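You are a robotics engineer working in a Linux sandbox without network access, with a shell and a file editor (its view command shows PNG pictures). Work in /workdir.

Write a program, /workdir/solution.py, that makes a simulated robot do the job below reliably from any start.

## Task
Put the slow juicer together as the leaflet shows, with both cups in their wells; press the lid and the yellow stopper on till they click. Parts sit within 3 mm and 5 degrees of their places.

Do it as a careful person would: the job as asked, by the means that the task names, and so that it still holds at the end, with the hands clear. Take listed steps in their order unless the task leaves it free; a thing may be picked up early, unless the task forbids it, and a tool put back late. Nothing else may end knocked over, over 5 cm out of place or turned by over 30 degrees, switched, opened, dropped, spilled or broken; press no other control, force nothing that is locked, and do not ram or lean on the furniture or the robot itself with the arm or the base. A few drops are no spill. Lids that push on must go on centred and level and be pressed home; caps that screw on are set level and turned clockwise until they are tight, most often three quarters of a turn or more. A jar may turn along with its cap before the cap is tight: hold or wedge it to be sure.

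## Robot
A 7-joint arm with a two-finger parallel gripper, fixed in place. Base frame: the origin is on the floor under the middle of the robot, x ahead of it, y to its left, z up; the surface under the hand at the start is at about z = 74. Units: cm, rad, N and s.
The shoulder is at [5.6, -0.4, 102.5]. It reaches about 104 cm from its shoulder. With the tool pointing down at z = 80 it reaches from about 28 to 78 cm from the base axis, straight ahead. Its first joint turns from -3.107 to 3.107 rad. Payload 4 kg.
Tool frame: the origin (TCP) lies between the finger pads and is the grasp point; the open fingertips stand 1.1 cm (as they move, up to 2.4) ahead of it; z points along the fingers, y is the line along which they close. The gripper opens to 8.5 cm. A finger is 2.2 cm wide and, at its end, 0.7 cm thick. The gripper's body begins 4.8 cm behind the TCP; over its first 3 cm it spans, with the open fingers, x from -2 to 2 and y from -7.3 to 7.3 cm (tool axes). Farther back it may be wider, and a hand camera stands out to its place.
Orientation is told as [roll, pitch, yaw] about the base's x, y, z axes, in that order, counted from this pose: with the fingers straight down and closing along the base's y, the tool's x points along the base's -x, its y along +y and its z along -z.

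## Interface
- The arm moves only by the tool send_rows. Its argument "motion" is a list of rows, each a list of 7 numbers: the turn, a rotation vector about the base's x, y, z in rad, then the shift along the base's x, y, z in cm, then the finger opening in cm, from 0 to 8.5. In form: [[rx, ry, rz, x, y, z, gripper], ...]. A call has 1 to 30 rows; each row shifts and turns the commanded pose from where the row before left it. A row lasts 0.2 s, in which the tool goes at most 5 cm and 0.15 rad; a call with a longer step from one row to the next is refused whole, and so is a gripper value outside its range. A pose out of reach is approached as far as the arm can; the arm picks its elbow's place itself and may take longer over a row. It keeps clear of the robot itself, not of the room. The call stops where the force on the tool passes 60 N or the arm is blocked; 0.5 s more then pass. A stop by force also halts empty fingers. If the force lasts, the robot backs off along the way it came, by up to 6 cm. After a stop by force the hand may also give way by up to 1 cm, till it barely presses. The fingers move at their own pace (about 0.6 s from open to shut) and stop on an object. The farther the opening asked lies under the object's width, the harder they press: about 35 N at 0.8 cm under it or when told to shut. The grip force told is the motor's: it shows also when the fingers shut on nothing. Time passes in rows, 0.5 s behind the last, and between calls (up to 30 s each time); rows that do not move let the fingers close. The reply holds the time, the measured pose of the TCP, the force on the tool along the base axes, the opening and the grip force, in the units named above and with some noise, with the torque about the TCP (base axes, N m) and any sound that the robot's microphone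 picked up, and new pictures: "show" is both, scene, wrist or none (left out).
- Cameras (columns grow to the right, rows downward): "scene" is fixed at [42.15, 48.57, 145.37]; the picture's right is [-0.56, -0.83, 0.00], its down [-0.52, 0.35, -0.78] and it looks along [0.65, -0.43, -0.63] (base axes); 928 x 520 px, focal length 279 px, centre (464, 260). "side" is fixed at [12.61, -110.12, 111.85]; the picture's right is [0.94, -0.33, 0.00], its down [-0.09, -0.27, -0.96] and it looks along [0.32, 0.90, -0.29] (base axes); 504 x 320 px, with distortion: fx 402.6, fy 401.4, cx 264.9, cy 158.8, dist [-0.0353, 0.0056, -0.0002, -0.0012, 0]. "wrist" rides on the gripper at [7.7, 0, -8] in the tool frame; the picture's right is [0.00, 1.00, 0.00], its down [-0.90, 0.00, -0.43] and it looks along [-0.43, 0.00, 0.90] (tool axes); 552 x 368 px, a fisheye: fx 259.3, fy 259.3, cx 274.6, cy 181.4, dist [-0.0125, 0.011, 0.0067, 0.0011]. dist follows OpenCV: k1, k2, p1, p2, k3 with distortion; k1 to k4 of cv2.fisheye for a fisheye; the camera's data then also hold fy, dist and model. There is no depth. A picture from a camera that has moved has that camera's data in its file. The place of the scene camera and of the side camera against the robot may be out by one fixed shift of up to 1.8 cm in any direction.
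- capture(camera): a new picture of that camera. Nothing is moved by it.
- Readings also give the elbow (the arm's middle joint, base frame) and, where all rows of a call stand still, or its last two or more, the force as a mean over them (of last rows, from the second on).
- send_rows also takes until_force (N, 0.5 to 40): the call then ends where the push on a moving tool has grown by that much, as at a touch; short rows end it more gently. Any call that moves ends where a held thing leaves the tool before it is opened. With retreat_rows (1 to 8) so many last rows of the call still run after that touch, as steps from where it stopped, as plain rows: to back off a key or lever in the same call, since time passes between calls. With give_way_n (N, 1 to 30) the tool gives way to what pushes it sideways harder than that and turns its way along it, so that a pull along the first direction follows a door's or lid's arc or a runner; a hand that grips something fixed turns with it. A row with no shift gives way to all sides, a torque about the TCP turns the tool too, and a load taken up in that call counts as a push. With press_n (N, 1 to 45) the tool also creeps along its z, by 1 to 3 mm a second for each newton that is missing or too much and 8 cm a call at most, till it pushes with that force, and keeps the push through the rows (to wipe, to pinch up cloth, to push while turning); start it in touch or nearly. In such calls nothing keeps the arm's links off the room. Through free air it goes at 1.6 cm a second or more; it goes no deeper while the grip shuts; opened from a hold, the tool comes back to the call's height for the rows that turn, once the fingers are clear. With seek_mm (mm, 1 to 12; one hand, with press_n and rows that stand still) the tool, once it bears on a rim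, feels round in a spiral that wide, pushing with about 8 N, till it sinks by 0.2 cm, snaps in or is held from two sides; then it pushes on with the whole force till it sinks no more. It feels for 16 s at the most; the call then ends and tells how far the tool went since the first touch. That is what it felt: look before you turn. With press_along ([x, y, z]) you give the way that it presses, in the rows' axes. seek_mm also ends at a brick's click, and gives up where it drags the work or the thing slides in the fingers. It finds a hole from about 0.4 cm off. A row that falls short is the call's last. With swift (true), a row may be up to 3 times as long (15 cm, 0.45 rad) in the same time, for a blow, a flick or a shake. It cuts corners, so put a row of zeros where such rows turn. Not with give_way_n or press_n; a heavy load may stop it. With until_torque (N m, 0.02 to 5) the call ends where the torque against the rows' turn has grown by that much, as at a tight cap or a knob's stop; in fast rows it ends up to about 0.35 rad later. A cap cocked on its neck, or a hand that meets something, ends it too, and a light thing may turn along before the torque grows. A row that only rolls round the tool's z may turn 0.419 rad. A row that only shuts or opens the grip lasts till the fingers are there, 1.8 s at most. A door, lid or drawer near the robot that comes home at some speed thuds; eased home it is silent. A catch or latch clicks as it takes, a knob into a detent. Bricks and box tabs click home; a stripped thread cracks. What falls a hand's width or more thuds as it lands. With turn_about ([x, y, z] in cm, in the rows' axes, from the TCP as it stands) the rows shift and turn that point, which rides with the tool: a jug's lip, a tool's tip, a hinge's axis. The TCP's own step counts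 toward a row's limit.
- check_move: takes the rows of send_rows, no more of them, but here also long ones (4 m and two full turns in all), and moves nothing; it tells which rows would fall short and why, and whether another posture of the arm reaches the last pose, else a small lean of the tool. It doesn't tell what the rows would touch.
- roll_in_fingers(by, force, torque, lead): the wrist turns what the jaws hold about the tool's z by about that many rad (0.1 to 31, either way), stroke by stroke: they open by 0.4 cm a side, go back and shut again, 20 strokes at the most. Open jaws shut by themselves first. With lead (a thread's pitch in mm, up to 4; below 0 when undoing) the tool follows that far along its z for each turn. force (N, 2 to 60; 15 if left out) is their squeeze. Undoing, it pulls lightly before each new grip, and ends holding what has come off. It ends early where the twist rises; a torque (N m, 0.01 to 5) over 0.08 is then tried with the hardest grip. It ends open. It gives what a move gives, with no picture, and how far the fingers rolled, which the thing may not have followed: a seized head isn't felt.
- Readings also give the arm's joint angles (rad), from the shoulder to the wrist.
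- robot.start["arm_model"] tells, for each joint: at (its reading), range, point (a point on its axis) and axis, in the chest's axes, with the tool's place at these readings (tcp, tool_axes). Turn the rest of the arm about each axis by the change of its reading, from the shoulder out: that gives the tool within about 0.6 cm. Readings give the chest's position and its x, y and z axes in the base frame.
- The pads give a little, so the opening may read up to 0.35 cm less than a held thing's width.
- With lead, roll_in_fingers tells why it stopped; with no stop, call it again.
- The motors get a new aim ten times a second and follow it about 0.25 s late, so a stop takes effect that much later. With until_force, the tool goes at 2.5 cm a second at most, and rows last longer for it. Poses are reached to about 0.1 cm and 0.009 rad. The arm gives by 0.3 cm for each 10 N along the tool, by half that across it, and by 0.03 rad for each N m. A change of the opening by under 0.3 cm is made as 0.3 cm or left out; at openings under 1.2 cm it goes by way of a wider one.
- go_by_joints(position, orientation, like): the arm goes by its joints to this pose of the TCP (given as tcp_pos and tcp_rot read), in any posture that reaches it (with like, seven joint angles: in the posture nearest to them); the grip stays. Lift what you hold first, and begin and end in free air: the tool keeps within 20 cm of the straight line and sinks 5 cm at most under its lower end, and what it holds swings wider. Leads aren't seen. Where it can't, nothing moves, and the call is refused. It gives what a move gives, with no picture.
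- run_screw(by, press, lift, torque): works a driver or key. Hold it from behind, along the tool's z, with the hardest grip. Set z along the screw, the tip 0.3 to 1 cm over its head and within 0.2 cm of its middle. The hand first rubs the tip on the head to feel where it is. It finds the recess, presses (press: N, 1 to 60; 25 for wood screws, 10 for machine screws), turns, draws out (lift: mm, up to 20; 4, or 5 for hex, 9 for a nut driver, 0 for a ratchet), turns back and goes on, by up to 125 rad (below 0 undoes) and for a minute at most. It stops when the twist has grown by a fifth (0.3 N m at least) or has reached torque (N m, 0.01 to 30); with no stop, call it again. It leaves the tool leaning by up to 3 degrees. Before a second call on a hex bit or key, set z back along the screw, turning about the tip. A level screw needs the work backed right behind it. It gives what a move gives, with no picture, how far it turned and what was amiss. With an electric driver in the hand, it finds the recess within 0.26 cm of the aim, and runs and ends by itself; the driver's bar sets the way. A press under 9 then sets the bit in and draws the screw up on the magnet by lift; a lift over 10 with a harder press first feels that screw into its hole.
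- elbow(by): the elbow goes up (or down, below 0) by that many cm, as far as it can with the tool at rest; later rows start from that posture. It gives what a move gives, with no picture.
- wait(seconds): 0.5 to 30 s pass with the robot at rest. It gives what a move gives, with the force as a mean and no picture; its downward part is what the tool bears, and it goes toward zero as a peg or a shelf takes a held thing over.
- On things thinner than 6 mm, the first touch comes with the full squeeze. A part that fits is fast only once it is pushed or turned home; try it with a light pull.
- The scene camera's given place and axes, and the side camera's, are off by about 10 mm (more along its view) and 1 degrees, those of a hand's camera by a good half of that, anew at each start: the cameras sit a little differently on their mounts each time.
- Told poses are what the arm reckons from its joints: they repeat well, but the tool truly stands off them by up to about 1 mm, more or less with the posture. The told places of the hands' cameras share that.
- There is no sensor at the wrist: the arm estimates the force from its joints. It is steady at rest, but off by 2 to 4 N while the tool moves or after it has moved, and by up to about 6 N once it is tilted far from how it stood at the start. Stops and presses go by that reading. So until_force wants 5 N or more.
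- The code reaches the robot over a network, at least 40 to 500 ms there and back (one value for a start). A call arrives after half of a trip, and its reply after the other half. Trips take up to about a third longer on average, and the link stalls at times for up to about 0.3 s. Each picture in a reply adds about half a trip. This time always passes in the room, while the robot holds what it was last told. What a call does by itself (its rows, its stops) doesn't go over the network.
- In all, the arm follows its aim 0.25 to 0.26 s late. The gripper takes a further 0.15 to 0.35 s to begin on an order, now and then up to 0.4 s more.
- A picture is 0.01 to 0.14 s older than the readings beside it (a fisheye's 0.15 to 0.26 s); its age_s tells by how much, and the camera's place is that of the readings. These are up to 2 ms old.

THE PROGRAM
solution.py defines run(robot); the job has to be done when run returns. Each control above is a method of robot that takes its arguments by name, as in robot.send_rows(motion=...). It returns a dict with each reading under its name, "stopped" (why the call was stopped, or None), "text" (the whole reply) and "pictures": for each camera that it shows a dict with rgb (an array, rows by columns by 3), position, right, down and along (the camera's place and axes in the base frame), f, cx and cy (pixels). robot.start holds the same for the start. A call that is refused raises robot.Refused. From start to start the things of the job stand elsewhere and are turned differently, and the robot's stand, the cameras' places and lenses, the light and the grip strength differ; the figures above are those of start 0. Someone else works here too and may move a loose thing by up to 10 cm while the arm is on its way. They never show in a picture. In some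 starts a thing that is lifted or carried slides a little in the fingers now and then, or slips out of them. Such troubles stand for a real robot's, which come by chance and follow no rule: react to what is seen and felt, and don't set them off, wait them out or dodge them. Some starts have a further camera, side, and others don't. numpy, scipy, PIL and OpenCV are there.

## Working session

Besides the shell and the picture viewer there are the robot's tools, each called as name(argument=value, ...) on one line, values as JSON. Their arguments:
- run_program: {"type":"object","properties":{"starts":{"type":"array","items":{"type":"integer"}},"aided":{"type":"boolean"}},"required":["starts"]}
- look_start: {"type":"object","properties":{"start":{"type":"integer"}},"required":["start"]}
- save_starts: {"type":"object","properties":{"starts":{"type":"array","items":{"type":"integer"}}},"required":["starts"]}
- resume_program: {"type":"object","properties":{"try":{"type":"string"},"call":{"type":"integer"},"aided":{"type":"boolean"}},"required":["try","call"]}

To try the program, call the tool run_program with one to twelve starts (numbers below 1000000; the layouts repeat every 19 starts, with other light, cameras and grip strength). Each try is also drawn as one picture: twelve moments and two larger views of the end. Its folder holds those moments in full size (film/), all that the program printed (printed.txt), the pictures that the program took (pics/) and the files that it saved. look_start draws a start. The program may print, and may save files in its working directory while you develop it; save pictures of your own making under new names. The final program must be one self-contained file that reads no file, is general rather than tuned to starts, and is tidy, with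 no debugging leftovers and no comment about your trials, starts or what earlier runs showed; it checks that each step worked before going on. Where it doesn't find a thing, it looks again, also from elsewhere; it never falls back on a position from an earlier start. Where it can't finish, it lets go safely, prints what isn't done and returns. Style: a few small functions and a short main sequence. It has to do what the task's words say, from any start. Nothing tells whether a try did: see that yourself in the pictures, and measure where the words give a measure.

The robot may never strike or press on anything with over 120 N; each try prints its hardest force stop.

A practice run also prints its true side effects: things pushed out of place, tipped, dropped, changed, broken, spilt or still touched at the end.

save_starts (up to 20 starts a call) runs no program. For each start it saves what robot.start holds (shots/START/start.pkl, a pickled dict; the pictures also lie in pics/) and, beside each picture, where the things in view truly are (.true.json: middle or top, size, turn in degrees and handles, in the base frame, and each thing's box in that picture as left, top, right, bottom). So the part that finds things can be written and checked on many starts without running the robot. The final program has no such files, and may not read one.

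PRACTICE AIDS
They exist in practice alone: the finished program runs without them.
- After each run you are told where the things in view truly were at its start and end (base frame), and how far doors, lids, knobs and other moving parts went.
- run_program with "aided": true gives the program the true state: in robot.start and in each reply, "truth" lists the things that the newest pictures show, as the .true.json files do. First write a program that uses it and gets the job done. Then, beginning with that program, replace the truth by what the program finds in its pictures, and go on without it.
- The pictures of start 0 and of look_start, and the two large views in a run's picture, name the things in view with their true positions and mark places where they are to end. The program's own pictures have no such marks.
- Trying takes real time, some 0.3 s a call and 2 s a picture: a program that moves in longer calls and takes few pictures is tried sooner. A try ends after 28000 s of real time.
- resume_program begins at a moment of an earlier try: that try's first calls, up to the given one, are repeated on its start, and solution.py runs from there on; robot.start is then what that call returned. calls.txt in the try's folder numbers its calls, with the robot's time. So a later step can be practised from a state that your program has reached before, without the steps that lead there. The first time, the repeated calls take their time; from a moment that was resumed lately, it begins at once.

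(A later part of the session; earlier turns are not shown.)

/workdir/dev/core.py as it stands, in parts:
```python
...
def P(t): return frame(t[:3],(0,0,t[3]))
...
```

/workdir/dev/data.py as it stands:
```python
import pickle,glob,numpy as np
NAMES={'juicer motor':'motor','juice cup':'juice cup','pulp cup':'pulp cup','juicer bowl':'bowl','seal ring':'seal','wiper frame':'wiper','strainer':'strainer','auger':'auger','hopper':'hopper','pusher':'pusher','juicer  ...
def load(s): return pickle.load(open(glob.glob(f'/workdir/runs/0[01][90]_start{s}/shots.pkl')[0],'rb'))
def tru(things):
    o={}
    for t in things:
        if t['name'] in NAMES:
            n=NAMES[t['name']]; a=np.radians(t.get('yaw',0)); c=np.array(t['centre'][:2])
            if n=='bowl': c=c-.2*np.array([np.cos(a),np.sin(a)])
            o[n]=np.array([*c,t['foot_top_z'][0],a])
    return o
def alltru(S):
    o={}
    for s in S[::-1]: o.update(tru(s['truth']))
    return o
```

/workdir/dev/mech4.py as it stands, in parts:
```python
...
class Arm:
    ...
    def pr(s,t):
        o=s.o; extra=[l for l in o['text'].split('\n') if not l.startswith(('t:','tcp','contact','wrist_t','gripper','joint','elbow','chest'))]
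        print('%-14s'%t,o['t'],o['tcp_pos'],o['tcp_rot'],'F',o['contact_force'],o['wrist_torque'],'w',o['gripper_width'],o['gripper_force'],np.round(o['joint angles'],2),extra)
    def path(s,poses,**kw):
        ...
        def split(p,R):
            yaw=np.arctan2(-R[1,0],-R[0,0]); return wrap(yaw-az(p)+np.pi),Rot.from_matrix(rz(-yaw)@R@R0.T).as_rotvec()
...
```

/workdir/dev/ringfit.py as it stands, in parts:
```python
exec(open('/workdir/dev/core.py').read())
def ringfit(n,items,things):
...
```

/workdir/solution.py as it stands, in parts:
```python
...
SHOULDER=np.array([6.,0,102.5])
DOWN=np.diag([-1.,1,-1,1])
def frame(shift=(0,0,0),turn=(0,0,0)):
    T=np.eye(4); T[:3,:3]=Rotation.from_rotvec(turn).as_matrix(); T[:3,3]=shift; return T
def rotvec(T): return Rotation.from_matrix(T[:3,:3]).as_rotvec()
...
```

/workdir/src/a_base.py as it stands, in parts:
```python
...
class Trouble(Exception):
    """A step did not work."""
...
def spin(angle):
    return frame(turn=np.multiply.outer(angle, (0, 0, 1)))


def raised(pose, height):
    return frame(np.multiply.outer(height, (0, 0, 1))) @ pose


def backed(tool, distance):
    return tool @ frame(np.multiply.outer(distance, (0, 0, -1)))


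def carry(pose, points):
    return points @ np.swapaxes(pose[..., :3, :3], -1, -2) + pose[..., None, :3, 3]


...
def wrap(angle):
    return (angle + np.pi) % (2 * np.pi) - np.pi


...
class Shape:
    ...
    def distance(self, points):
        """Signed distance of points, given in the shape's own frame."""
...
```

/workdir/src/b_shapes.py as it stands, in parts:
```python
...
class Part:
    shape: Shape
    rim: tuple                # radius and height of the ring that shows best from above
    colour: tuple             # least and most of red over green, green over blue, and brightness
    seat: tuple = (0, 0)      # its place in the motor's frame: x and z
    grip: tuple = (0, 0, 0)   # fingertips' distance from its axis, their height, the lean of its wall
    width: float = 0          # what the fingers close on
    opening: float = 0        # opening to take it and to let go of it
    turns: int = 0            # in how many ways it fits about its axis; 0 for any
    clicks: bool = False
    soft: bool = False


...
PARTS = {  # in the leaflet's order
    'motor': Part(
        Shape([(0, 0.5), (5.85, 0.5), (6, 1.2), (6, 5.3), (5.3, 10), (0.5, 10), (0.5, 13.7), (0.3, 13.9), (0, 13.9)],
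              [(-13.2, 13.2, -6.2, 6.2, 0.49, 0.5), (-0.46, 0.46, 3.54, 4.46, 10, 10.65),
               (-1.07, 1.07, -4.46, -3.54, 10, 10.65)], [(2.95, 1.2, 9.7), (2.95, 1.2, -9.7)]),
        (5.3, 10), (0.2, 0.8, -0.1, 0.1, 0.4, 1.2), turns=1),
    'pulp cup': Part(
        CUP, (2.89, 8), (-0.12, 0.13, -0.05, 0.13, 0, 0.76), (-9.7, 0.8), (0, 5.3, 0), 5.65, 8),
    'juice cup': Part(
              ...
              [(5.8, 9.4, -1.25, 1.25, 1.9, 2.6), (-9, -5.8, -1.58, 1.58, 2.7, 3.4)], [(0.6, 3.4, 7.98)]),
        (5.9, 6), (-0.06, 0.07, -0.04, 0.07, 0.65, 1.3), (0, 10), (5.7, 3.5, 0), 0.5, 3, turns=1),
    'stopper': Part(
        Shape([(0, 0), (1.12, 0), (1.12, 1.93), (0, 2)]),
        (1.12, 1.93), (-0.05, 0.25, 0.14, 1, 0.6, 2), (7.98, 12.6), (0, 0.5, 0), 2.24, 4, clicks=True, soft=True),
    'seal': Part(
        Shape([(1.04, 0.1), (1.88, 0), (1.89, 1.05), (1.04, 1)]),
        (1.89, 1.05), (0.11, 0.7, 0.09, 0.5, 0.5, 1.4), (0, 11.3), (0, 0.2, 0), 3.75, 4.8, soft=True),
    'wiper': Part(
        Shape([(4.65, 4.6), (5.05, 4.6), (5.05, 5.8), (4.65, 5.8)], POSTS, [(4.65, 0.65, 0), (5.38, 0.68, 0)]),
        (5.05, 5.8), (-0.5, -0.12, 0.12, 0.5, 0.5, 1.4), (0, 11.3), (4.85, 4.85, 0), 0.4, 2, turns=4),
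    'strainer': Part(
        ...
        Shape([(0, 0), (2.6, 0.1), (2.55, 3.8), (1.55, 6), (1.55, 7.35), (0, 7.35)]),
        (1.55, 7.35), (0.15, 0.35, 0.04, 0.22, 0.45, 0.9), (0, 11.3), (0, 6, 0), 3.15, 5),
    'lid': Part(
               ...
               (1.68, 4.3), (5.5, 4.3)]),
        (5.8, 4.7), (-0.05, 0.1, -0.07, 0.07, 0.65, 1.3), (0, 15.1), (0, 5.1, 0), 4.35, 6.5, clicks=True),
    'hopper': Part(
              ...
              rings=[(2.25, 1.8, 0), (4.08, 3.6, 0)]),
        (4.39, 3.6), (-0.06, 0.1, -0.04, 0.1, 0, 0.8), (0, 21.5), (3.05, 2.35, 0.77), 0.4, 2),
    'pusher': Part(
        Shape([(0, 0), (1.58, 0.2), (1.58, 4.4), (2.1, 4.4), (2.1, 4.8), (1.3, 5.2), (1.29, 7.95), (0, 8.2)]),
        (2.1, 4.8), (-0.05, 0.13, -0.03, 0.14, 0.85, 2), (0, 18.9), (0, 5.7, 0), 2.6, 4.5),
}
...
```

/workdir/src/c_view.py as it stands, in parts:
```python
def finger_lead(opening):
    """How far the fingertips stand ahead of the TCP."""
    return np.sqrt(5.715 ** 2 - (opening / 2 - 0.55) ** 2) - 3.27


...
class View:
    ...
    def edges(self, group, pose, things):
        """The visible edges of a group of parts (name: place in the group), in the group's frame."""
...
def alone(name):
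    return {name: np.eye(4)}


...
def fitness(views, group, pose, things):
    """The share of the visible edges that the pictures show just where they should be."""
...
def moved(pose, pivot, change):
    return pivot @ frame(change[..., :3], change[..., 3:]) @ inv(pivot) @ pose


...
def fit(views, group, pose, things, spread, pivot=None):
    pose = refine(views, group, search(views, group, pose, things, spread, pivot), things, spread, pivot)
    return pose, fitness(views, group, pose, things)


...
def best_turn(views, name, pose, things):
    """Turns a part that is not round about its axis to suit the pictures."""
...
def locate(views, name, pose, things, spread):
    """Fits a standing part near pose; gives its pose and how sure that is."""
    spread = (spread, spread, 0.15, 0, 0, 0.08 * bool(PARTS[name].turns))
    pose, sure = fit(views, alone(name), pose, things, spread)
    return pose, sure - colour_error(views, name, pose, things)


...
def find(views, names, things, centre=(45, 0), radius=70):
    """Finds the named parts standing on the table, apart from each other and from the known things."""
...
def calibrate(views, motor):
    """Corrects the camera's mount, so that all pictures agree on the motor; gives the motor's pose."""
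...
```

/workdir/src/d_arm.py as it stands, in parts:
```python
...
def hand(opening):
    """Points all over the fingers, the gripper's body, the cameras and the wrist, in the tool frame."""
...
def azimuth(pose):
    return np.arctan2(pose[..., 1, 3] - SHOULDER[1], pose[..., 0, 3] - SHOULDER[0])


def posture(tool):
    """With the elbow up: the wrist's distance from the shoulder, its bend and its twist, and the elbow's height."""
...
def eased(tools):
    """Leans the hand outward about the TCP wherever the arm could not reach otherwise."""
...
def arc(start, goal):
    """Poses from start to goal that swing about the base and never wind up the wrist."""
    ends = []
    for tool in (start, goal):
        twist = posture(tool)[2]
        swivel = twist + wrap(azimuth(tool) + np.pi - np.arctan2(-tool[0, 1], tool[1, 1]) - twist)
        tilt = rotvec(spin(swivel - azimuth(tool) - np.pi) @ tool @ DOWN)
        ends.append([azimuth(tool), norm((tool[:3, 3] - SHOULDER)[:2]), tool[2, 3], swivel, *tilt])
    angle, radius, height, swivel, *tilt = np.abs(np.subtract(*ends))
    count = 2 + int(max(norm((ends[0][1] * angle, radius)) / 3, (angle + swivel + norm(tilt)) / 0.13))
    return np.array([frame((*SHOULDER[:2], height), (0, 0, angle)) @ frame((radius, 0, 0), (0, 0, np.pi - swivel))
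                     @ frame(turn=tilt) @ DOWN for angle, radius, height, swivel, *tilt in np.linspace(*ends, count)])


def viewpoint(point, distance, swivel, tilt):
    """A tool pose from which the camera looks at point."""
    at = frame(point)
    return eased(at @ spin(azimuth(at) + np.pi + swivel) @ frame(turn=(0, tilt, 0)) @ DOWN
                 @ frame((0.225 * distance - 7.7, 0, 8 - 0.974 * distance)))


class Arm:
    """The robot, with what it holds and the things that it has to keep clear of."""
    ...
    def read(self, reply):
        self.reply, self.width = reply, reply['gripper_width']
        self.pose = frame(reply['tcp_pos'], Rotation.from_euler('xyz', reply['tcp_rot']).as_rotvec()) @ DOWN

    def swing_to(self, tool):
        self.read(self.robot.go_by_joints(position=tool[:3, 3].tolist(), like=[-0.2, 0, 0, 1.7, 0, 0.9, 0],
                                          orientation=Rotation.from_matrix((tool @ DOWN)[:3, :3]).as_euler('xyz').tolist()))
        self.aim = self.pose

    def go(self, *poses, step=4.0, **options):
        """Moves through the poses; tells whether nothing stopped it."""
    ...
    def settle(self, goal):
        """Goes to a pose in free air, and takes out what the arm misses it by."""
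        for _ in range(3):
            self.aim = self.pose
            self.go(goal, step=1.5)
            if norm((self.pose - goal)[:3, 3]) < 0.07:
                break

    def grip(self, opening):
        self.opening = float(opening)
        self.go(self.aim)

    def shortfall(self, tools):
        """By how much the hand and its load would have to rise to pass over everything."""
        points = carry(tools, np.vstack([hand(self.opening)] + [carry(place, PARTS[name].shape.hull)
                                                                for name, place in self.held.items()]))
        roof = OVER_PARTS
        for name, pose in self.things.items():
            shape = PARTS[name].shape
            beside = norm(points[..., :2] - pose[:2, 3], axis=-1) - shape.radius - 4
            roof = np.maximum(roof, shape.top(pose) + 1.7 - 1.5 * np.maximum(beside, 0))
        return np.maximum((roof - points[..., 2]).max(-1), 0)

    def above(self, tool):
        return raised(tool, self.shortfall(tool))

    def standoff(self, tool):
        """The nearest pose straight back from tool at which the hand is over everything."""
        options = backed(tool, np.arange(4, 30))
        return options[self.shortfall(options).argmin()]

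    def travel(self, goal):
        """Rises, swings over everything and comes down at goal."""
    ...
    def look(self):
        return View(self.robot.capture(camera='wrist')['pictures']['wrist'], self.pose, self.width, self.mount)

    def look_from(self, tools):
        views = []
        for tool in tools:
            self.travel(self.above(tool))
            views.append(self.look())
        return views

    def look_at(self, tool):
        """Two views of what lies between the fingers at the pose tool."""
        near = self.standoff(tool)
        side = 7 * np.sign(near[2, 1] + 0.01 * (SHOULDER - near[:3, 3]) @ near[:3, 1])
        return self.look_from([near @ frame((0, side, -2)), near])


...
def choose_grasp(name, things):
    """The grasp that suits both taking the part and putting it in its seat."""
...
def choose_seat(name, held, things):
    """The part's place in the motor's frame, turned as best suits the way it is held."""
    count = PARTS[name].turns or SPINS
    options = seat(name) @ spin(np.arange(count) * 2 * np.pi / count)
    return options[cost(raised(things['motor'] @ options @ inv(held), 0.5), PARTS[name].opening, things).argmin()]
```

```bash
cd /workdir && cat > src/e_job.py <<'E'


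# ---------------------------------------------------------------- the job

SURVEY = [frame((SHOULDER[0], 0, 0), (0, 0, angle)) @ frame((42, 0, 123), (0, 0, np.pi)) @ frame(turn=(0, 0.52, 0))
          @ DOWN @ frame((-7.7, 0, 8)) for angle in np.radians((-50, -20, 10, 40, 70))]
CLOSE_UPS = (32, 0, 0.5), (27, 1.7, 0), (21, 0.8, 0.4), (27, -0.8, -0.15), (27, -1.7, 0.55)


class Job:
    def __init__(self, robot):
        self.things, self.built = {}, alone('motor')
        self.arm = Arm(robot, self.things)

    def loose(self):
        return [name for name in PARTS if name not in self.built]

    def others(self, *names):
        return {name: pose for name, pose in self.things.items() if name not in names}

    def put_motor(self, pose):
        self.things.update({name: pose @ place for name, place in self.built.items()})

    def get_bearings(self):
        """Finds the motor, calibrates the camera on it and then finds the other parts."""
        self.arm.swing_to(SURVEY[2])
        for _ in range(3):
            views = self.arm.look_from(SURVEY)
            motor = find(views, ['motor'], {}).get('motor')
            if motor is not None:
                self.put_motor(motor)
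                close = self.arm.look_from([viewpoint(motor[:3, 3] + (0, 0, 6), *way) for way in CLOSE_UPS])
                motor = calibrate(views + close, motor)
                if all(fitness([view], self.built, motor, {}) > SURE for view in close):
                    self.put_motor(motor)
                    self.things.update(find(views, self.loose(), self.things))
                    return
        raise Trouble('the motor was not found')

    def update(self, views, centre):
        """Fits the loose parts near centre anew, and looks around for those that have been moved."""
        for name, pose in self.others(*self.built).items():
            rest = self.others(name)
            if norm((pose - centre)[:2, 3]) < 20 and len(views[-1].edges(alone(name), pose, rest)) > 0.3 * len(PARTS[name].shape.fixed_edges):
                fitted, sure = locate(views, name, best_turn(views, name, pose, rest), rest, 0.4)
                self.things.pop(name)
                self.things.update({name: fitted} if sure > SURE else find(views, [name], rest, pose[:2, 3], 13))

    def sight(self, name):
        """Looks at a part from close by, until it stands where it was thought to; gives the grasp for it."""
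        for _ in range(5):
            if name not in self.things:
                self.things.update(find(self.arm.look_from(SURVEY), [n for n in self.loose() if n not in self.things], self.things))
                continue
            thought = self.things[name]
            self.update(self.arm.look_at(choose_grasp(name, self.things)), thought)
            if name in self.things and norm((self.things[name] - thought)[:3, 3]) < 1.5:
                return choose_grasp(name, self.things)
        raise Trouble(f'the {name} was not found')

    def pick(self, name):
        arm, part = self.arm, PARTS[name]
        arm.opening = float(part.opening)
        grasp = self.sight(name)
        arm.travel(arm.standoff(grasp))
        arm.go(grasp, step=0.5, until_force=8)
        if norm((arm.pose - grasp)[:3, 3]) > 0.5:
            raise Trouble(f'the hand met something on its way to the {name}')
        arm.grip(0)
        arm.held = {name: inv(grasp) @ self.things.pop(name)}
        self.check_hold(name)
        arm.go(eased(raised(arm.aim, 3)), step=1.5)

    def check_hold(self, name):
        part = PARTS[name]
        if not (0.65 if part.soft else 1) * part.width - 0.3 < self.arm.width < part.width + 0.5:
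            raise Trouble(f'the {name} is not in the fingers')

    def take_aim(self, name):
        """Sees how the part sits in the fingers and where the juicer stands; gives the tool pose that seats it."""
        arm = self.arm
        self.check_hold(name)
        view = arm.look()
        arm.held[name] = in_hand(view, name, arm.held[name], arm.width)
        motor, sure = fit([view], self.built, self.things['motor'], {name: view.tool @ arm.held[name]}, (0.15, 0.15, 0.05, 0, 0, 0.01))
        if sure > SURE:
            self.put_motor(motor)
        return self.things['motor'] @ self.place @ inv(arm.held[name])

    def put(self, name):
        arm, part = self.arm, PARTS[name]
        self.place = choose_seat(name, arm.held[name], self.things)
        arm.travel(arm.above(self.things['motor'] @ self.place @ inv(arm.held[name])))
        for attempt in range(3):
            goal = self.take_aim(name)
            arm.go(raised(goal, arm.aim[2, 3] - goal[2, 3]), raised(goal, part.hover), step=2)
            goal = self.take_aim(name)
            arm.settle(raised(goal, part.hover))
            arm.go(raised(goal, -0.4), step=0.3, until_force=6)
            if part.clicks:
                if self.press(goal):
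                    break
            elif arm.pose[2, 3] - goal[2, 3] > 0.3:
                arm.feel_in()
            if arm.pose[2, 3] - goal[2, 3] < 0.3:
                break
            arm.go(raised(arm.aim, part.hover), step=1)
        arm.grip(part.opening)
        self.things[name] = arm.pose @ arm.held.pop(name)
        arm.go(backed(arm.aim, 3), step=1.5)
        self.built[name] = self.place
        self.check_seat(name, goal)

    def press(self, goal):
        arm = self.arm
        for _ in range(14):
            arm.go(raised(arm.aim, -0.25))
            if 'snap' in arm.reply['text']:
                return True
            if arm.reply['contact_force'][2] > 42:
                break
        return False

    def check_seat(self, name, goal):
        views = self.arm.look_at(goal)
        rest = {other: place for other, place in self.built.items() if other != name}
        motor, sure = fit(views, rest, self.things['motor'], {name: self.things[name]}, (0.15, 0.15, 0.05, 0, 0, 0.01))
        self.put_motor(motor)
        pose, sure = fit(views, alone(name), self.things[name], self.others(name), (0.2, 0.2, 0.3, 0.04, 0.04, 0.04))
        return inv(self.things[name]) @ pose, sure


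def run(robot):
    job = Job(robot)
    try:
        job.get_bearings()
        for name in job.loose():
            job.pick(name)
            job.put(name)
    except Trouble as trouble:
        print('Not done:', trouble)
E
python - <<'E'
p='/workdir/src/c_view.py'; s=open(p).read()
s+='''

def in_hand(view, name, held, width):
    """Where a part now sits in the fingers. It may have slid, or turned about the line along which they close."""
    part, turn = PARTS[name], frame(turn=rotvec(held))
    squeeze = min(width / part.width, 1) if part.soft else 1
    group = {name: turn.T @ np.diag([1.2 - 0.2 * squeeze, squeeze, 1, 1]) @ turn}
    pads, pose = backed(view.tool, 0.7 - finger_lead(width)), view.tool @ held
    best, sure = fit([view], group, pose, {}, (0.1, 0.08, 0.1, 0.015, 0.015, 0.015), pads)
    for angle in (0, 0, *np.arange(-1.2, 1.3, 0.15)):
        option, worth = fit([view], group, moved(pose, pads, np.r_[0, 0, 0, 0, angle, 0]), {}, (0.6, 0.2, 0.6, 0.05, 0.1, 0.06), pads)
        if worth - 0.07 > sure:
            best, sure = option, worth - 0.07
    return inv(view.tool) @ best
'''
open(p,'w').write(s)
p='/workdir/src/d_arm.py'; s=open(p).read()
s=s.replace('''    def shortfall(''','''    def feel_in(self):
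        """Feels round for the hole that the held part has just missed."""
        self.read(self.robot.send_rows(motion=[[0] * 6 + [self.opening]] * 3, press_n=8, seek_mm=4, press_along=[0, 0, -1]))
        self.aim = self.pose

    def shortfall(''')
open(p,'w').write(s)
p='/workdir/src/b_shapes.py'; s=open(p).read()
s=s.replace("    turns: int = 0 ","    hover: float = 0          # height over its seat at which it is still clear of the juicer\n    turns: int = 0 ")
for a,b in (("5.65, 8)","5.65, 8, 1.8)"),("0.5, 3, turns=1","0.5, 3, 5.1, turns=1"),("2.24, 4, c","2.24, 4, 2, c"),("3.75, 4.8, s","3.75, 4.8, 3.6, s"),("0.4, 2, turns=4","0.4, 2, 5.2, turns=4"),("0.6, 2)","0.6, 2, 3)"),("3.15, 5)","3.15, 5, 4.2)"),("4.35, 6.5, c","4.35, 6.5, 2.5, c"),("0.4, 2),","0.4, 2, 2.6),"),("2.6, 4.5)","2.6, 4.5, 5.2)")):
    assert a in s,a; s=s.replace(a,b)
open(p,'w').write(s)
E
cat > src/z_dev.py <<'E'


# ---- development logging
import pickle, time, traceback
LOG, TRUTH = [], {}
_N = {'juicer motor':'motor','juice cup':'juice cup','pulp cup':'pulp cup','juicer bowl':'bowl','seal ring':'seal','wiper frame':'wiper','strainer':'strainer','auger':'auger','hopper':'hopper','pusher':'pusher','juicer lid':'lid','spout stopper':'stopper'}
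def say(*a):
    t = ' '.join(np.array2string(np.asarray(x), precision=2, suppress_small=True, max_line_width=300) if isinstance(x, (np.ndarray, list, tuple)) else '%.2f' % x if isinstance(x, float) else str(x) for x in a)
    LOG.append(dict(say=t)); open('log.txt', 'a').write(t + '\n')
class Spy:
    def __init__(s, robot): s.robot, s.n, s.t, s.job = robot, 0, 0, None
    def __getattr__(s, k):
        f = getattr(s.robot, k)
        if k in ('start', 'Refused'): return f
        def call(**kw):
            o = f(**kw); s.n += 1; s.t = o.get('t', s.t); a = s.job.arm
            e = dict(n=s.n, call=k, kw=kw, o={x: y for x, y in o.items() if x != 'pictures'})
            if k == 'capture':
                p = dict(o['pictures'][kw['camera']]); p['rgb'] = cv2.imencode('.png', p['rgb'])[1]
                e.update(pic=p, T=a.pose, w=a.width, mount=a.mount.copy(), things=dict(s.job.things), built=dict(s.job.built), held=dict(a.held))
                for t in o.get('truth') or ():
                    if t['name'] in _N: TRUTH[_N[t['name']]] = (s.n, t)
            else:
                extra = [l[:90] for l in o['text'].split('\n') if not l.startswith(('t:', 'tcp', 'contact', 'wrist_t', 'gripper', 'joint', 'elbow', 'chest', 'mean force'))]
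                if extra or len(kw) > 1: say('   #%d %.0fs' % (s.n, s.t), k, {x: y for x, y in kw.items() if x != 'motion'} if k == 'send_rows' else '', o['tcp_pos'], 'F', o['contact_force'], 'w', o['gripper_width'], *extra)
            LOG.append(e); return o
        return call
def off(name, pose):
    if name not in TRUTH: return ''
    n, t = TRUTH[name]; c = carry(pose, np.array([[.2 * (name == 'bowl'), 0, PARTS[name].shape.height / 2]]))[0]
    return 'err %s tilt %.0f/%s%s' % (np.round(c - t['centre'], 2), np.degrees(np.arccos(min(1, pose[2, 2]))), t['tilt'], '' if n == SPY.n else ' (old)')
def hook(owner, key, after):
    f = getattr(owner, key) if not isinstance(owner, dict) else owner[key]
    def g(*a, **k):
        r = f(*a, **k); after(r, *a, **k); return r
    setattr(owner, key, g) if not isinstance(owner, dict) else owner.update({key: g})
def brief(T): return np.r_[T[:3, 3], rotvec(T)]
hook(Job, 'get_bearings', lambda r, j: say('bearings', brief(j.arm.mount), 'missing', [n for n in PARTS if n not in j.things] or '', off('motor', j.things['motor'])))
hook(Job, 'sight', lambda r, j, n: say('== #%d sight' % SPY.n, n, off(n, j.things[n]), 'posture', np.array(posture(r))))
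hook(Job, 'pick', lambda r, j, n: say('picked w', j.arm.width))
hook(globals(), 'find', lambda r, v, names, *a: say('find', names[:3], a[1:], '->', len(r), *[off(n, p) for n, p in list(r.items())[:1]]))
hook(globals(), 'in_hand', lambda r, v, n, h, w: say('  #%d in hand w' % SPY.n, w, brief(r @ inv(h)), off(n, v.tool @ r)))
hook(Job, 'take_aim', lambda r, j, n: say('      motor', off('motor', j.things['motor']), 'goal', r[:3, 3]))
hook(Job, 'check_seat', lambda r, j, n, g: say('  #%d seat' % SPY.n, r[0][:3, 3] if r else '', rotvec(r[0]) if r else '', r[1] if r else '', off(n, j.things[n])))
_run, _init = run, Job.__init__
def init(j, robot): SPY.job = j; _init(j, robot)
Job.__init__ = init
def run(robot):
    global SPY
    SPY = Spy(robot); t0 = time.time()
    try: _run(SPY)
    except Exception: say(traceback.format_exc()); print(traceback.format_exc()[-300:])
    say('end calls', SPY.n, 't', SPY.t, 'real', time.time() - t0, 'cpu', time.process_time())
    pickle.dump(LOG, open('log.pkl', 'wb'))
E
cat > build.sh <<'E'
#!/bin/sh
cd /workdir; if [ "$1" = final ]; then cat src/[a-x]_*.py > solution.py; else cat src/[a-z]_*.py > solution.py; fi; python -c "import solution"; rm -rf __pycache__
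E
chmod +x build.sh; ./build.sh; wc -l solution.py
```

```text
888 solution.py
```

run_program(starts=[21], aided=true)

```text
start 21: the program ran to its end; ended at 43 s after 15 calls; force stops 0; side effects: none; picture: runs/011_start21/film.png
truly, at the start (base frame, cm): juicer motor middle [58.4, 24.7, 80.9], turned -130.0 degrees; juice cup middle [74.5, -13.2, 78.4], turned -44.0 degrees; pulp cup middle [9.8, 48.2, 78.0], turned 117.0 degrees; juicer bowl middle [39.0, 51.2, 77.4], turned -45.0 degrees; seal ring middle [66.5, 6.5, 74.9], turned -44.0 degrees; wiper frame middle [35.7, 32.5, 77.3], turned 85.0 degrees; strainer middle [75.2, 13.9, 77.8], turned 141.0 degrees; auger middle [72.9, 0.2, 78.1], turned -44.0 degrees; hopper middle [27.6, 46.4, 76.2], turned -45.0 degrees; pusher middle [66.2, -5.2, 78.5], turned -44.0 degrees; juicer lid middle [86.0, 2.8, 78.3], turned -44.0 degrees; spout stopper middle [60.5, 0.4, 75.4], turned -44.0 degrees; teal draining tray middle [34.3, 43.2, 74.6], turned -45.0 degrees
truly, at the end (base frame, cm): juicer motor middle [58.4, 24.7, 80.9], turned -130.0 degrees; juice cup middle [74.5, -13.2, 78.4], turned -44.0 degrees; pulp cup middle [9.8, 48.2, 78.0], turned 117.0 degrees; juicer bowl middle [39.0, 51.2, 77.4], turned -45.0 degrees; seal ring middle [66.5, 6.5, 74.9], turned -44.0 degrees; wiper frame middle [35.7, 32.5, 77.3], turned 85.0 degrees; strainer middle [75.2, 13.9, 77.8], turned 141.0 degrees; auger middle [72.9, 0.2, 78.1], turned -44.0 degrees; hopper middle [27.6, 46.4, 76.2], turned -45.0 degrees; pusher middle [66.2, -5.2, 78.5], turned -44.0 degrees; juicer lid middle [86.0, 2.8, 78.3], turned -44.0 degrees; spout stopper middle [60.5, 0.4, 75.4], turned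 -44.0 degrees; juicer leaflet middle [75.6, 43.6, 87.3], turned -43.0 degrees; blue draining tray middle [75.7, 1.7, 74.6], turned -44.0 degrees; teal draining tray middle [34.3, 43.2, 74.6], turned -45.0 degrees
Not done: the arm was stopped on its way: None
```

```bash
cd /workdir && cat runs/011_start21/log.txt; python - <<'E'
import pickle,numpy as np
L=pickle.load(open('runs/011_start21/log.pkl','rb'))
e=[e for e in L if 'call' in e][-1]; print(e['o']['text']); print(np.round(e['kw']['motion'],2))
E
```

```text
   #1 7s go_by_joints  [ 44.71   6.84 112.24] F [ 0.3  0.7 -0.2] w 8.53
find ['motor'] [] -> 1 err [-0.07  1.08 -0.38] tilt 0/0
   #15 43s send_rows {} [57.08 23.66 98.33] F [1.2 1.7 1.1] w 8.53 out of reach, approached as far as the arm can: row 6 (row 6: joint 6, 7 at its end (1 is 
end calls 15 t 43.30 real 53.24 cpu 5.19
t: 43.3
tcp_pos: [57.08, 23.66, 98.33]
tcp_rot: [0.002, 0.077, -0.173]
contact_force: [1.2, 1.7, 1.1]
wrist_torque: [-0.2, 0.22, -0.21]
gripper_width: 8.53
gripper_force: 0.1
joint angles: [0.913, 1.19, 1.831, 1.066, -1.335, 2.046, -3.063]
elbow: [31.09, 30.31, 117.61]
out of reach, approached as far as the arm can: row 6 (row 6: joint 6, 7 at its end (1 is at the shoulder); short by 0.5 cm and 0.122 rad)
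joints allow a turn about the tool's z of: [0.0, -6.283]
chest position: [-0.0, 0.01, 102.48]
chest axes: [[1.0, 0.0, 0.0], [0.0, 1.0, 0.0], [0.0, 0.0, 1.0]]
[[ 0.   -0.01 -0.11  0.28  0.09 -0.04  8.5 ]
 [ 0.   -0.01 -0.11  0.28  0.09 -0.04  8.5 ]
 [ 0.   -0.01 -0.11  0.28  0.09 -0.04  8.5 ]
 [-0.   -0.01 -0.11  0.28  0.09 -0.04  8.5 ]
 [-0.   -0.01 -0.11  0.28  0.09 -0.04  8.5 ]
 [-0.   -0.01 -0.11  0.28  0.09 -0.04  8.5 ]
 [-0.   -0.01 -0.11  0.28  0.09 -0.04  8.5 ]
 [-0.01 -0.01 -0.11  0.28  0.09 -0.04  8.5 ]
 [-0.01 -0.01 -0.11  0.28  0.09 -0.04  8.5 ]
 [-0.01 -0.01 -0.11  0.28  0.09 -0.04  8.5 ]
 [-0.01 -0.01 -0.11  0.28  0.09 -0.04  8.5 ]
 [-0.01 -0.01 -0.11  0.28  0.09 -0.04  8.5 ]
 [ 0.    0.    0.    0.    0.    0.    8.5 ]
 [ 0.    0.    0.    0.    0.    0.    8.5 ]]
```

```bash
cd /workdir && python - <<'E'
p='/workdir/src/d_arm.py'; s=open(p).read()
s=s.replace("swivel = twist + wrap(azimuth(tool) + np.pi - np.arctan2(-tool[0, 1], tool[1, 1]) - twist)","swivel = twist + wrap(np.arctan2(-tool[0, 1], tool[1, 1]) - azimuth(tool) - np.pi - twist)")
s=s.replace("rotvec(spin(swivel - azimuth(tool) - np.pi) @ tool @ DOWN)","rotvec(spin(-swivel - azimuth(tool) - np.pi) @ tool @ DOWN)")
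s=s.replace("(0, 0, np.pi - swivel))","(0, 0, np.pi + swivel))")
open(p,'w').write(s)
E
./build.sh; cat > /tmp/t10.py <<'E'
exec(open('/workdir/dev/core.py').read())
np.set_printoptions(precision=2,suppress=True,linewidth=200)
class Fake:
    def __init__(s): s.T=SURVEY[2]; s.start=s.rep(); s.worst=np.zeros(3); s.least=np.full(3,99.); s.rows=0
    def rep(s): return dict(gripper_width=8.5,tcp_pos=s.T[:3,3],tcp_rot=Rotation.from_matrix((s.T@DOWN)[:3,:3]).as_euler('xyz'),stopped=None,text='',elbow=[0,0,200])
    def send_rows(s,motion,**k):
        for r in motion:
            assert norm(r[:3])<=.15 and norm(r[3:6])<=5
            s.T=s.T.copy(); s.T[:3,:3]=frame(turn=r[:3])[:3,:3]@s.T[:3,:3]; s.T[:3,3]+=r[3:6]; s.rows+=1
            p=np.abs(posture(s.T)[:3]); s.worst=np.maximum(s.worst,p); s.least=np.minimum(s.least,p)
            if s.check:
                pts=carry(s.T,np.vstack([hand(arm.opening)]+[carry(pl,PARTS[n].shape.hull) for n,pl in arm.held.items()]))
                d=min((PARTS[n].shape.distance(carry(inv(q),pts)).min(),n,s.check) for n,q in things.items())
                s.near=min(s.near,d)
        return s.rep()
Arm.look=lambda s:None
for st in range(19+int(sys.argv[1]),38,2):
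    things={n:P(t) for n,t in alltru(load(st)[:5]).items()}; F=Fake(); arm=Arm(F,things); F.check='survey'; F.near=(9,)
    arm.look_from(SURVEY); arm.look_from([viewpoint(things['motor'][:3,3]+(0,0,6),*w) for w in CLOSE_UPS])
    for name in list(PARTS)[1:]:
        part=PARTS[name]; arm.opening=part.opening; g=choose_grasp(name,things); F.check='look '+name; arm.look_at(g); arm.travel(arm.standoff(g)); F.check=None; arm.go(g)
        arm.opening=0; arm.held={name:inv(g)@things.pop(name)}; arm.go(eased(raised(g,3))); q=things['motor']@choose_seat(name,arm.held[name],things)@inv(arm.held[name])
        F.check='carry '+name; arm.travel(arm.above(q)); F.check=None; arm.go(q); things[name]=q@arm.held.pop(name); arm.opening=part.opening; arm.go(backed(q,3)); F.check='check '+name; arm.look_at(q)
    print(st,F.rows,F.least,F.worst,F.near)
E
export OMP_NUM_THREADS=1; time (python /tmp/t10.py 0 & python /tmp/t10.py 1; wait)
```

```text
20 920 [36.28  0.49  0.  ] [70.58  1.72  2.19] (np.float32(1.7), 'auger', 'carry lid')
22 912 [33.12  0.49  0.  ] [70.75  1.58  2.26] (np.float32(1.7), 'auger', 'carry lid')
24 987 [27.66  0.45  0.  ] [71.31  1.58  2.42] (np.float32(1.7), 'auger', 'carry lid')
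26 938 [29.82  0.45  0.  ] [67.14  1.52  2.36] (np.float32(1.7), 'auger', 'carry lid')
28 935 [33.62  0.47  0.  ] [71.46  1.72  2.19] (np.float32(1.7), 'auger', 'carry lid')
30 923 [30.52  0.52  0.  ] [66.95  1.58  2.34] (np.float32(1.7), 'auger', 'carry lid')
32 927 [30.87  0.48  0.  ] [70.4   1.58  2.33] (np.float32(1.7), 'auger', 'carry lid')
34 923 [37.79  0.49  0.  ] [69.19  1.67  2.16] (np.float32(1.7), 'auger', 'carry lid')
36 929 [40.57  0.49  0.  ] [70.71  1.77  2.08] (np.float32(1.7), 'auger', 'carry lid')
19 998 [33.26  0.49  0.  ] [68.58  1.92  2.25] (np.float32(1.7), 'auger', 'carry lid')
21 908 [40.11  0.5   0.  ] [71.49  1.93  2.1 ] (np.float32(1.7), 'auger', 'carry lid')
23 905 [29.87  0.43  0.  ] [69.31  1.58  2.35] (np.float32(1.7), 'auger', 'carry lid')
25 961 [33.08  0.48  0.  ] [69.06  1.63  2.25] (np.float32(1.7), 'auger', 'carry lid')
27 910 [40.77  0.5   0.  ] [71.34  1.8   2.07] (np.float32(1.7), 'auger', 'carry lid')
29 901 [30.84  0.49  0.  ] [68.52  1.64  2.33] (np.float32(1.7), 'auger', 'carry lid')
31 926 [42.1   0.51  0.  ] [71.55  1.83  2.04] (np.float32(1.7), 'auger', 'carry lid')
33 905 [36.76  0.49  0.  ] [69.92  1.71  2.18] (np.float32(1.7), 'auger', 'carry lid')
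35 939 [32.11  0.5   0.  ] [69.91  1.81  2.3 ] (np.float32(1.7), 'auger', 'carry lid')
37 909 [29.75  0.51  0.  ] [68.44  1.72  2.36] (np.float32(1.7), 'auger', 'carry lid')
real	1m0.680s
user	1m57.755s
sys	0m1.189s
```

run_program(starts=[21,24], aided=true)

```text
start 21: the program ran to its end; ended at 53 s after 21 calls; force stops 0; side effects: none; picture: runs/012_start21/film.png
truly, at the start (base frame, cm): juicer motor middle [58.4, 24.7, 80.9], turned -130.0 degrees; juice cup middle [74.5, -13.2, 78.4], turned -44.0 degrees; pulp cup middle [9.8, 48.2, 78.0], turned 117.0 degrees; juicer bowl middle [39.0, 51.2, 77.4], turned -45.0 degrees; seal ring middle [66.5, 6.5, 74.9], turned -44.0 degrees; wiper frame middle [35.7, 32.5, 77.3], turned 85.0 degrees; strainer middle [75.2, 13.9, 77.8], turned 141.0 degrees; auger middle [72.9, 0.2, 78.1], turned -44.0 degrees; hopper middle [27.6, 46.4, 76.2], turned -45.0 degrees; pusher middle [66.2, -5.2, 78.5], turned -44.0 degrees; juicer lid middle [86.0, 2.8, 78.3], turned -44.0 degrees; spout stopper middle [60.5, 0.4, 75.4], turned -44.0 degrees; teal draining tray middle [34.3, 43.2, 74.6], turned -45.0 degrees
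truly, at the end (base frame, cm): juicer motor middle [58.4, 24.7, 80.9], turned -130.0 degrees; juice cup middle [74.5, -13.2, 78.4], turned -44.0 degrees; pulp cup middle [9.8, 48.2, 78.0], turned 117.0 degrees; juicer bowl middle [39.0, 51.2, 77.4], turned -45.0 degrees; seal ring middle [66.5, 6.5, 74.9], turned -44.0 degrees; wiper frame middle [35.7, 32.5, 77.3], turned 85.0 degrees; strainer middle [75.2, 13.9, 77.8], turned 141.0 degrees; auger middle [72.9, 0.2, 78.1], turned -44.0 degrees; hopper middle [27.6, 46.4, 76.2], turned -45.0 degrees; pusher middle [66.2, -5.2, 78.5], turned -44.0 degrees; juicer lid middle [86.0, 2.8, 78.3], turned -44.0 degrees; spout stopper middle [60.5, 0.4, 75.4], turned -44.0 degrees; juicer leaflet middle [75.6, 43.6, 87.3], turned -43.0 degrees; teal draining tray middle [34.3, 43.2, 74.6], turned -45.0 degrees
    return um.clip(a, min, max, out=out, **kwargs)
           ~~~~~~~^^^^^^^^^^^^^^^^^^^^^^^^^^^^^^^^
ValueError: operands could not be broadcast together with shapes (3,) (4,) (3,)

start 24: the program ran to its end; ended at 65 s after 22 calls; force stops 0; side effects: none; picture: runs/012_start24/film.png
truly, at the start (base frame, cm): juicer motor middle [35.9, -24.5, 80.9], turned 19.0 degrees; juice cup middle [30.5, -68.2, 78.4], turned -89.0 degrees; pulp cup middle [35.2, 23.6, 78.0], turned -3.0 degrees; juicer bowl middle [50.6, 8.9, 77.4], turned -87.0 degrees; seal ring middle [38.8, -48.6, 74.9], turned -89.0 degrees; wiper frame middle [36.4, -1.5, 77.3], turned -15.0 degrees; strainer middle [50.8, -48.6, 77.8], turned 23.0 degrees; auger middle [38.9, -57.6, 78.1], turned -89.0 degrees; hopper middle [33.7, 13.1, 76.2], turned 81.0 degrees; pusher middle [30.4, -56.7, 78.5], turned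 -89.0 degrees; juicer lid middle [50.0, -65.0, 78.3], turned -89.0 degrees; spout stopper middle [30.3, -48.7, 75.4], turned -89.0 degrees; blue draining tray middle [41.9, -58.6, 74.6], turned -89.0 degrees
truly, at the end (base frame, cm): juicer motor middle [35.9, -24.5, 80.9], turned 19.0 degrees; juice cup middle [30.5, -68.2, 78.4], turned -89.0 degrees; pulp cup middle [35.2, 23.6, 78.0], turned -3.0 degrees; juicer bowl middle [50.6, 8.9, 77.4], turned -87.0 degrees; seal ring middle [38.8, -48.6, 74.9], turned -89.0 degrees; wiper frame middle [36.4, -1.5, 77.3], turned -15.0 degrees; strainer middle [50.8, -48.6, 77.8], turned 23.0 degrees; auger middle [38.9, -57.6, 78.1], turned -89.0 degrees; hopper middle [33.7, 13.1, 76.2], turned 81.0 degrees; pusher middle [30.4, -56.7, 78.5], turned -89.0 degrees; juicer lid middle [50.0, -65.0, 78.3], turned -89.0 degrees; spout stopper middle [30.3, -48.7, 75.4], turned -89.0 degrees; juicer leaflet middle [71.8, -25.4, 87.3], turned -91.0 degrees; teal draining tray middle [41.7, 6.1, 74.6], turned -87.0 degrees
    return um.clip(a, min, max, out=out, **kwargs)
           ~~~~~~~^^^^^^^^^^^^^^^^^^^^^^^^^^^^^^^^
ValueError: operands could not be broadcast together with shapes (3,) (4,) (3,)
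```

```bash
cd /workdir && sed -i 's/(-0.05, 0.25, 0.14, 1, 0.6, 2, 3)/(-0.05, 0.25, 0.14, 1, 0.6, 2)/' src/b_shapes.py && grep -n "^        (" src/b_shapes.py; ./build.sh; cat runs/012_start2*/log.txt | grep -v "^ " | head -20
```

```text
26:        (5.3, 10), (0.2, 0.8, -0.1, 0.1, 0.4, 1.2), turns=1),
34:        (5.9, 6), (-0.06, 0.07, -0.04, 0.07, 0.65, 1.3), (0, 10), (5.7, 3.5, 0), 0.5, 3, 5.1, turns=1),
37:        (1.12, 1.93), (-0.05, 0.25, 0.14, 1, 0.6, 2), (7.98, 12.6), (0, 0.5, 0), 2.24, 4, 2, clicks=True, soft=True),
40:        (1.89, 1.05), (0.11, 0.7, 0.09, 0.5, 0.5, 1.4), (0, 11.3), (0, 0.2, 0), 3.75, 4.8, 3.6, soft=True),
43:        (5.05, 5.8), (-0.5, -0.12, 0.12, 0.5, 0.5, 1.4), (0, 11.3), (4.85, 4.85, 0), 0.4, 2, 5.2, turns=4),
47:        (4.55, 6.9), (-0.12, 0.09, -0.12, 0.09, 0.45, 0.95), (0, 11.3), (4.3, 5.95, 0), 0.6, 2, 3),
50:        (1.55, 7.35), (0.15, 0.35, 0.04, 0.22, 0.45, 0.9), (0, 11.3), (0, 6, 0), 3.15, 5, 4.2),
54:        (5.8, 4.7), (-0.05, 0.1, -0.07, 0.07, 0.65, 1.3), (0, 15.1), (0, 5.1, 0), 4.35, 6.5, 2.5, clicks=True),
58:        (4.39, 3.6), (-0.06, 0.1, -0.04, 0.1, 0, 0.8), (0, 21.5), (3.05, 2.35, 0.77), 0.4, 2, 2.6),
61:        (2.1, 4.8), (-0.05, 0.13, -0.03, 0.14, 0.85, 2), (0, 18.9), (0, 5.7, 0), 2.6, 4.5, 5.2),
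find ['motor'] [] -> 1 err [ 0.09  1.12 -0.49] tilt 0/0
Traceback (most recent call last):
ValueError: operands could not be broadcast together with shapes (3,) (4,) (3,) 

end calls 21 t 52.60 real 75.58 cpu 10.33
find ['motor'] [] -> 1 err [-0.03 -0.05  0.7 ] tilt 0/0
Traceback (most recent call last):
ValueError: operands could not be broadcast together with shapes (3,) (4,) (3,) 

end calls 22 t 63.60 real 86.82 cpu 9.88
```

run_program(starts=[21,24], aided=true)

```text
start 21: the program ran to its end; ended at 534 s after 273 calls; force stops 0; side effects: none; picture: runs/013_start21/film.png
truly, at the start (base frame, cm): juicer motor middle [58.4, 24.7, 80.9], turned -130.0 degrees; juice cup middle [74.5, -13.2, 78.4], turned -44.0 degrees; pulp cup middle [9.8, 48.2, 78.0], turned 117.0 degrees; juicer bowl middle [39.0, 51.2, 77.4], turned -45.0 degrees; seal ring middle [66.5, 6.5, 74.9], turned -44.0 degrees; wiper frame middle [35.7, 32.5, 77.3], turned 85.0 degrees; strainer middle [75.2, 13.9, 77.8], turned 141.0 degrees; auger middle [72.9, 0.2, 78.1], turned -44.0 degrees; hopper middle [27.6, 46.4, 76.2], turned -45.0 degrees; pusher middle [66.2, -5.2, 78.5], turned -44.0 degrees; juicer lid middle [86.0, 2.8, 78.3], turned -44.0 degrees; spout stopper middle [60.5, 0.4, 75.4], turned -44.0 degrees; teal draining tray middle [34.3, 43.2, 74.6], turned -45.0 degrees
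truly, at the end (base frame, cm): juicer motor middle [58.4, 24.7, 80.9], turned -130.0 degrees; juice cup middle [52.0, 17.4, 78.8], turned -18.0 degrees; pulp cup middle [64.6, 32.1, 78.8], turned 57.0 degrees; juicer bowl middle [58.3, 24.5, 87.0], turned -131.0 degrees; seal ring middle [58.5, 24.6, 85.8], turned -106.0 degrees; wiper frame middle [58.5, 24.6, 88.2], turned 50.0 degrees; strainer middle [58.5, 24.6, 88.7], turned 155.0 degrees; auger middle [58.4, 24.7, 89.0], turned -16.0 degrees; hopper middle [58.5, 24.6, 97.3], turned -152.0 degrees; pusher middle [58.5, 24.7, 97.0], turned -7.0 degrees; juicer lid middle [58.5, 24.7, 93.0], turned -18.0 degrees; spout stopper middle [53.7, 19.0, 88.0], turned -24.0 degrees; juicer leaflet middle [75.6, 43.6, 87.3], turned -43.0 degrees; blue draining tray middle [75.7, 1.7, 74.6], turned -44.0 degrees; teal draining tray middle [34.3, 43.2, 74.6], turned -45.0 degrees

start 24: the program ran to its end; ended at 593 s after 263 calls; force stops 0; side effects: none; picture: runs/013_start24/film.png
truly, at the start (base frame, cm): juicer motor middle [35.9, -24.5, 80.9], turned 19.0 degrees; juice cup middle [30.5, -68.2, 78.4], turned -89.0 degrees; pulp cup middle [35.2, 23.6, 78.0], turned -3.0 degrees; juicer bowl middle [50.6, 8.9, 77.4], turned -87.0 degrees; seal ring middle [38.8, -48.6, 74.9], turned -89.0 degrees; wiper frame middle [36.4, -1.5, 77.3], turned -15.0 degrees; strainer middle [50.8, -48.6, 77.8], turned 23.0 degrees; auger middle [38.9, -57.6, 78.1], turned -89.0 degrees; hopper middle [33.7, 13.1, 76.2], turned 81.0 degrees; pusher middle [30.4, -56.7, 78.5], turned -89.0 degrees; juicer lid middle [50.0, -65.0, 78.3], turned -89.0 degrees; spout stopper middle [30.3, -48.7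, 75.4], turned -89.0 degrees; blue draining tray middle [41.9, -58.6, 74.6], turned -89.0 degrees
truly, at the end (base frame, cm): juicer motor middle [35.9, -24.5, 80.9], turned 19.0 degrees; juice cup middle [45.1, -21.4, 78.8], turned -34.0 degrees; pulp cup middle [26.7, -27.6, 78.8], turned -58.0 degrees; juicer bowl middle [36.1, -24.5, 87.0], turned 19.0 degrees; seal ring middle [35.9, -24.5, 85.8], turned -86.0 degrees; wiper frame middle [36.0, -24.6, 88.2], turned -72.0 degrees; strainer middle [36.0, -24.6, 88.7], turned 29.0 degrees; auger middle [35.9, -24.5, 89.0], turned -70.0 degrees; hopper middle [35.9, -24.6, 97.3], turned -44.0 degrees; pusher middle [35.9, -24.6, 97.0], turned -63.0 degrees; juicer lid middle [35.9, -24.5, 93.0], turned -77.0 degrees; spout stopper middle [43.4, -22.0, 87.6], turned -31.0 degrees; juicer leaflet middle [71.8, -25.4, 87.3], turned -91.0 degrees; teal draining tray middle [41.7, 6.1, 74.6], turned -87.0 degrees
```

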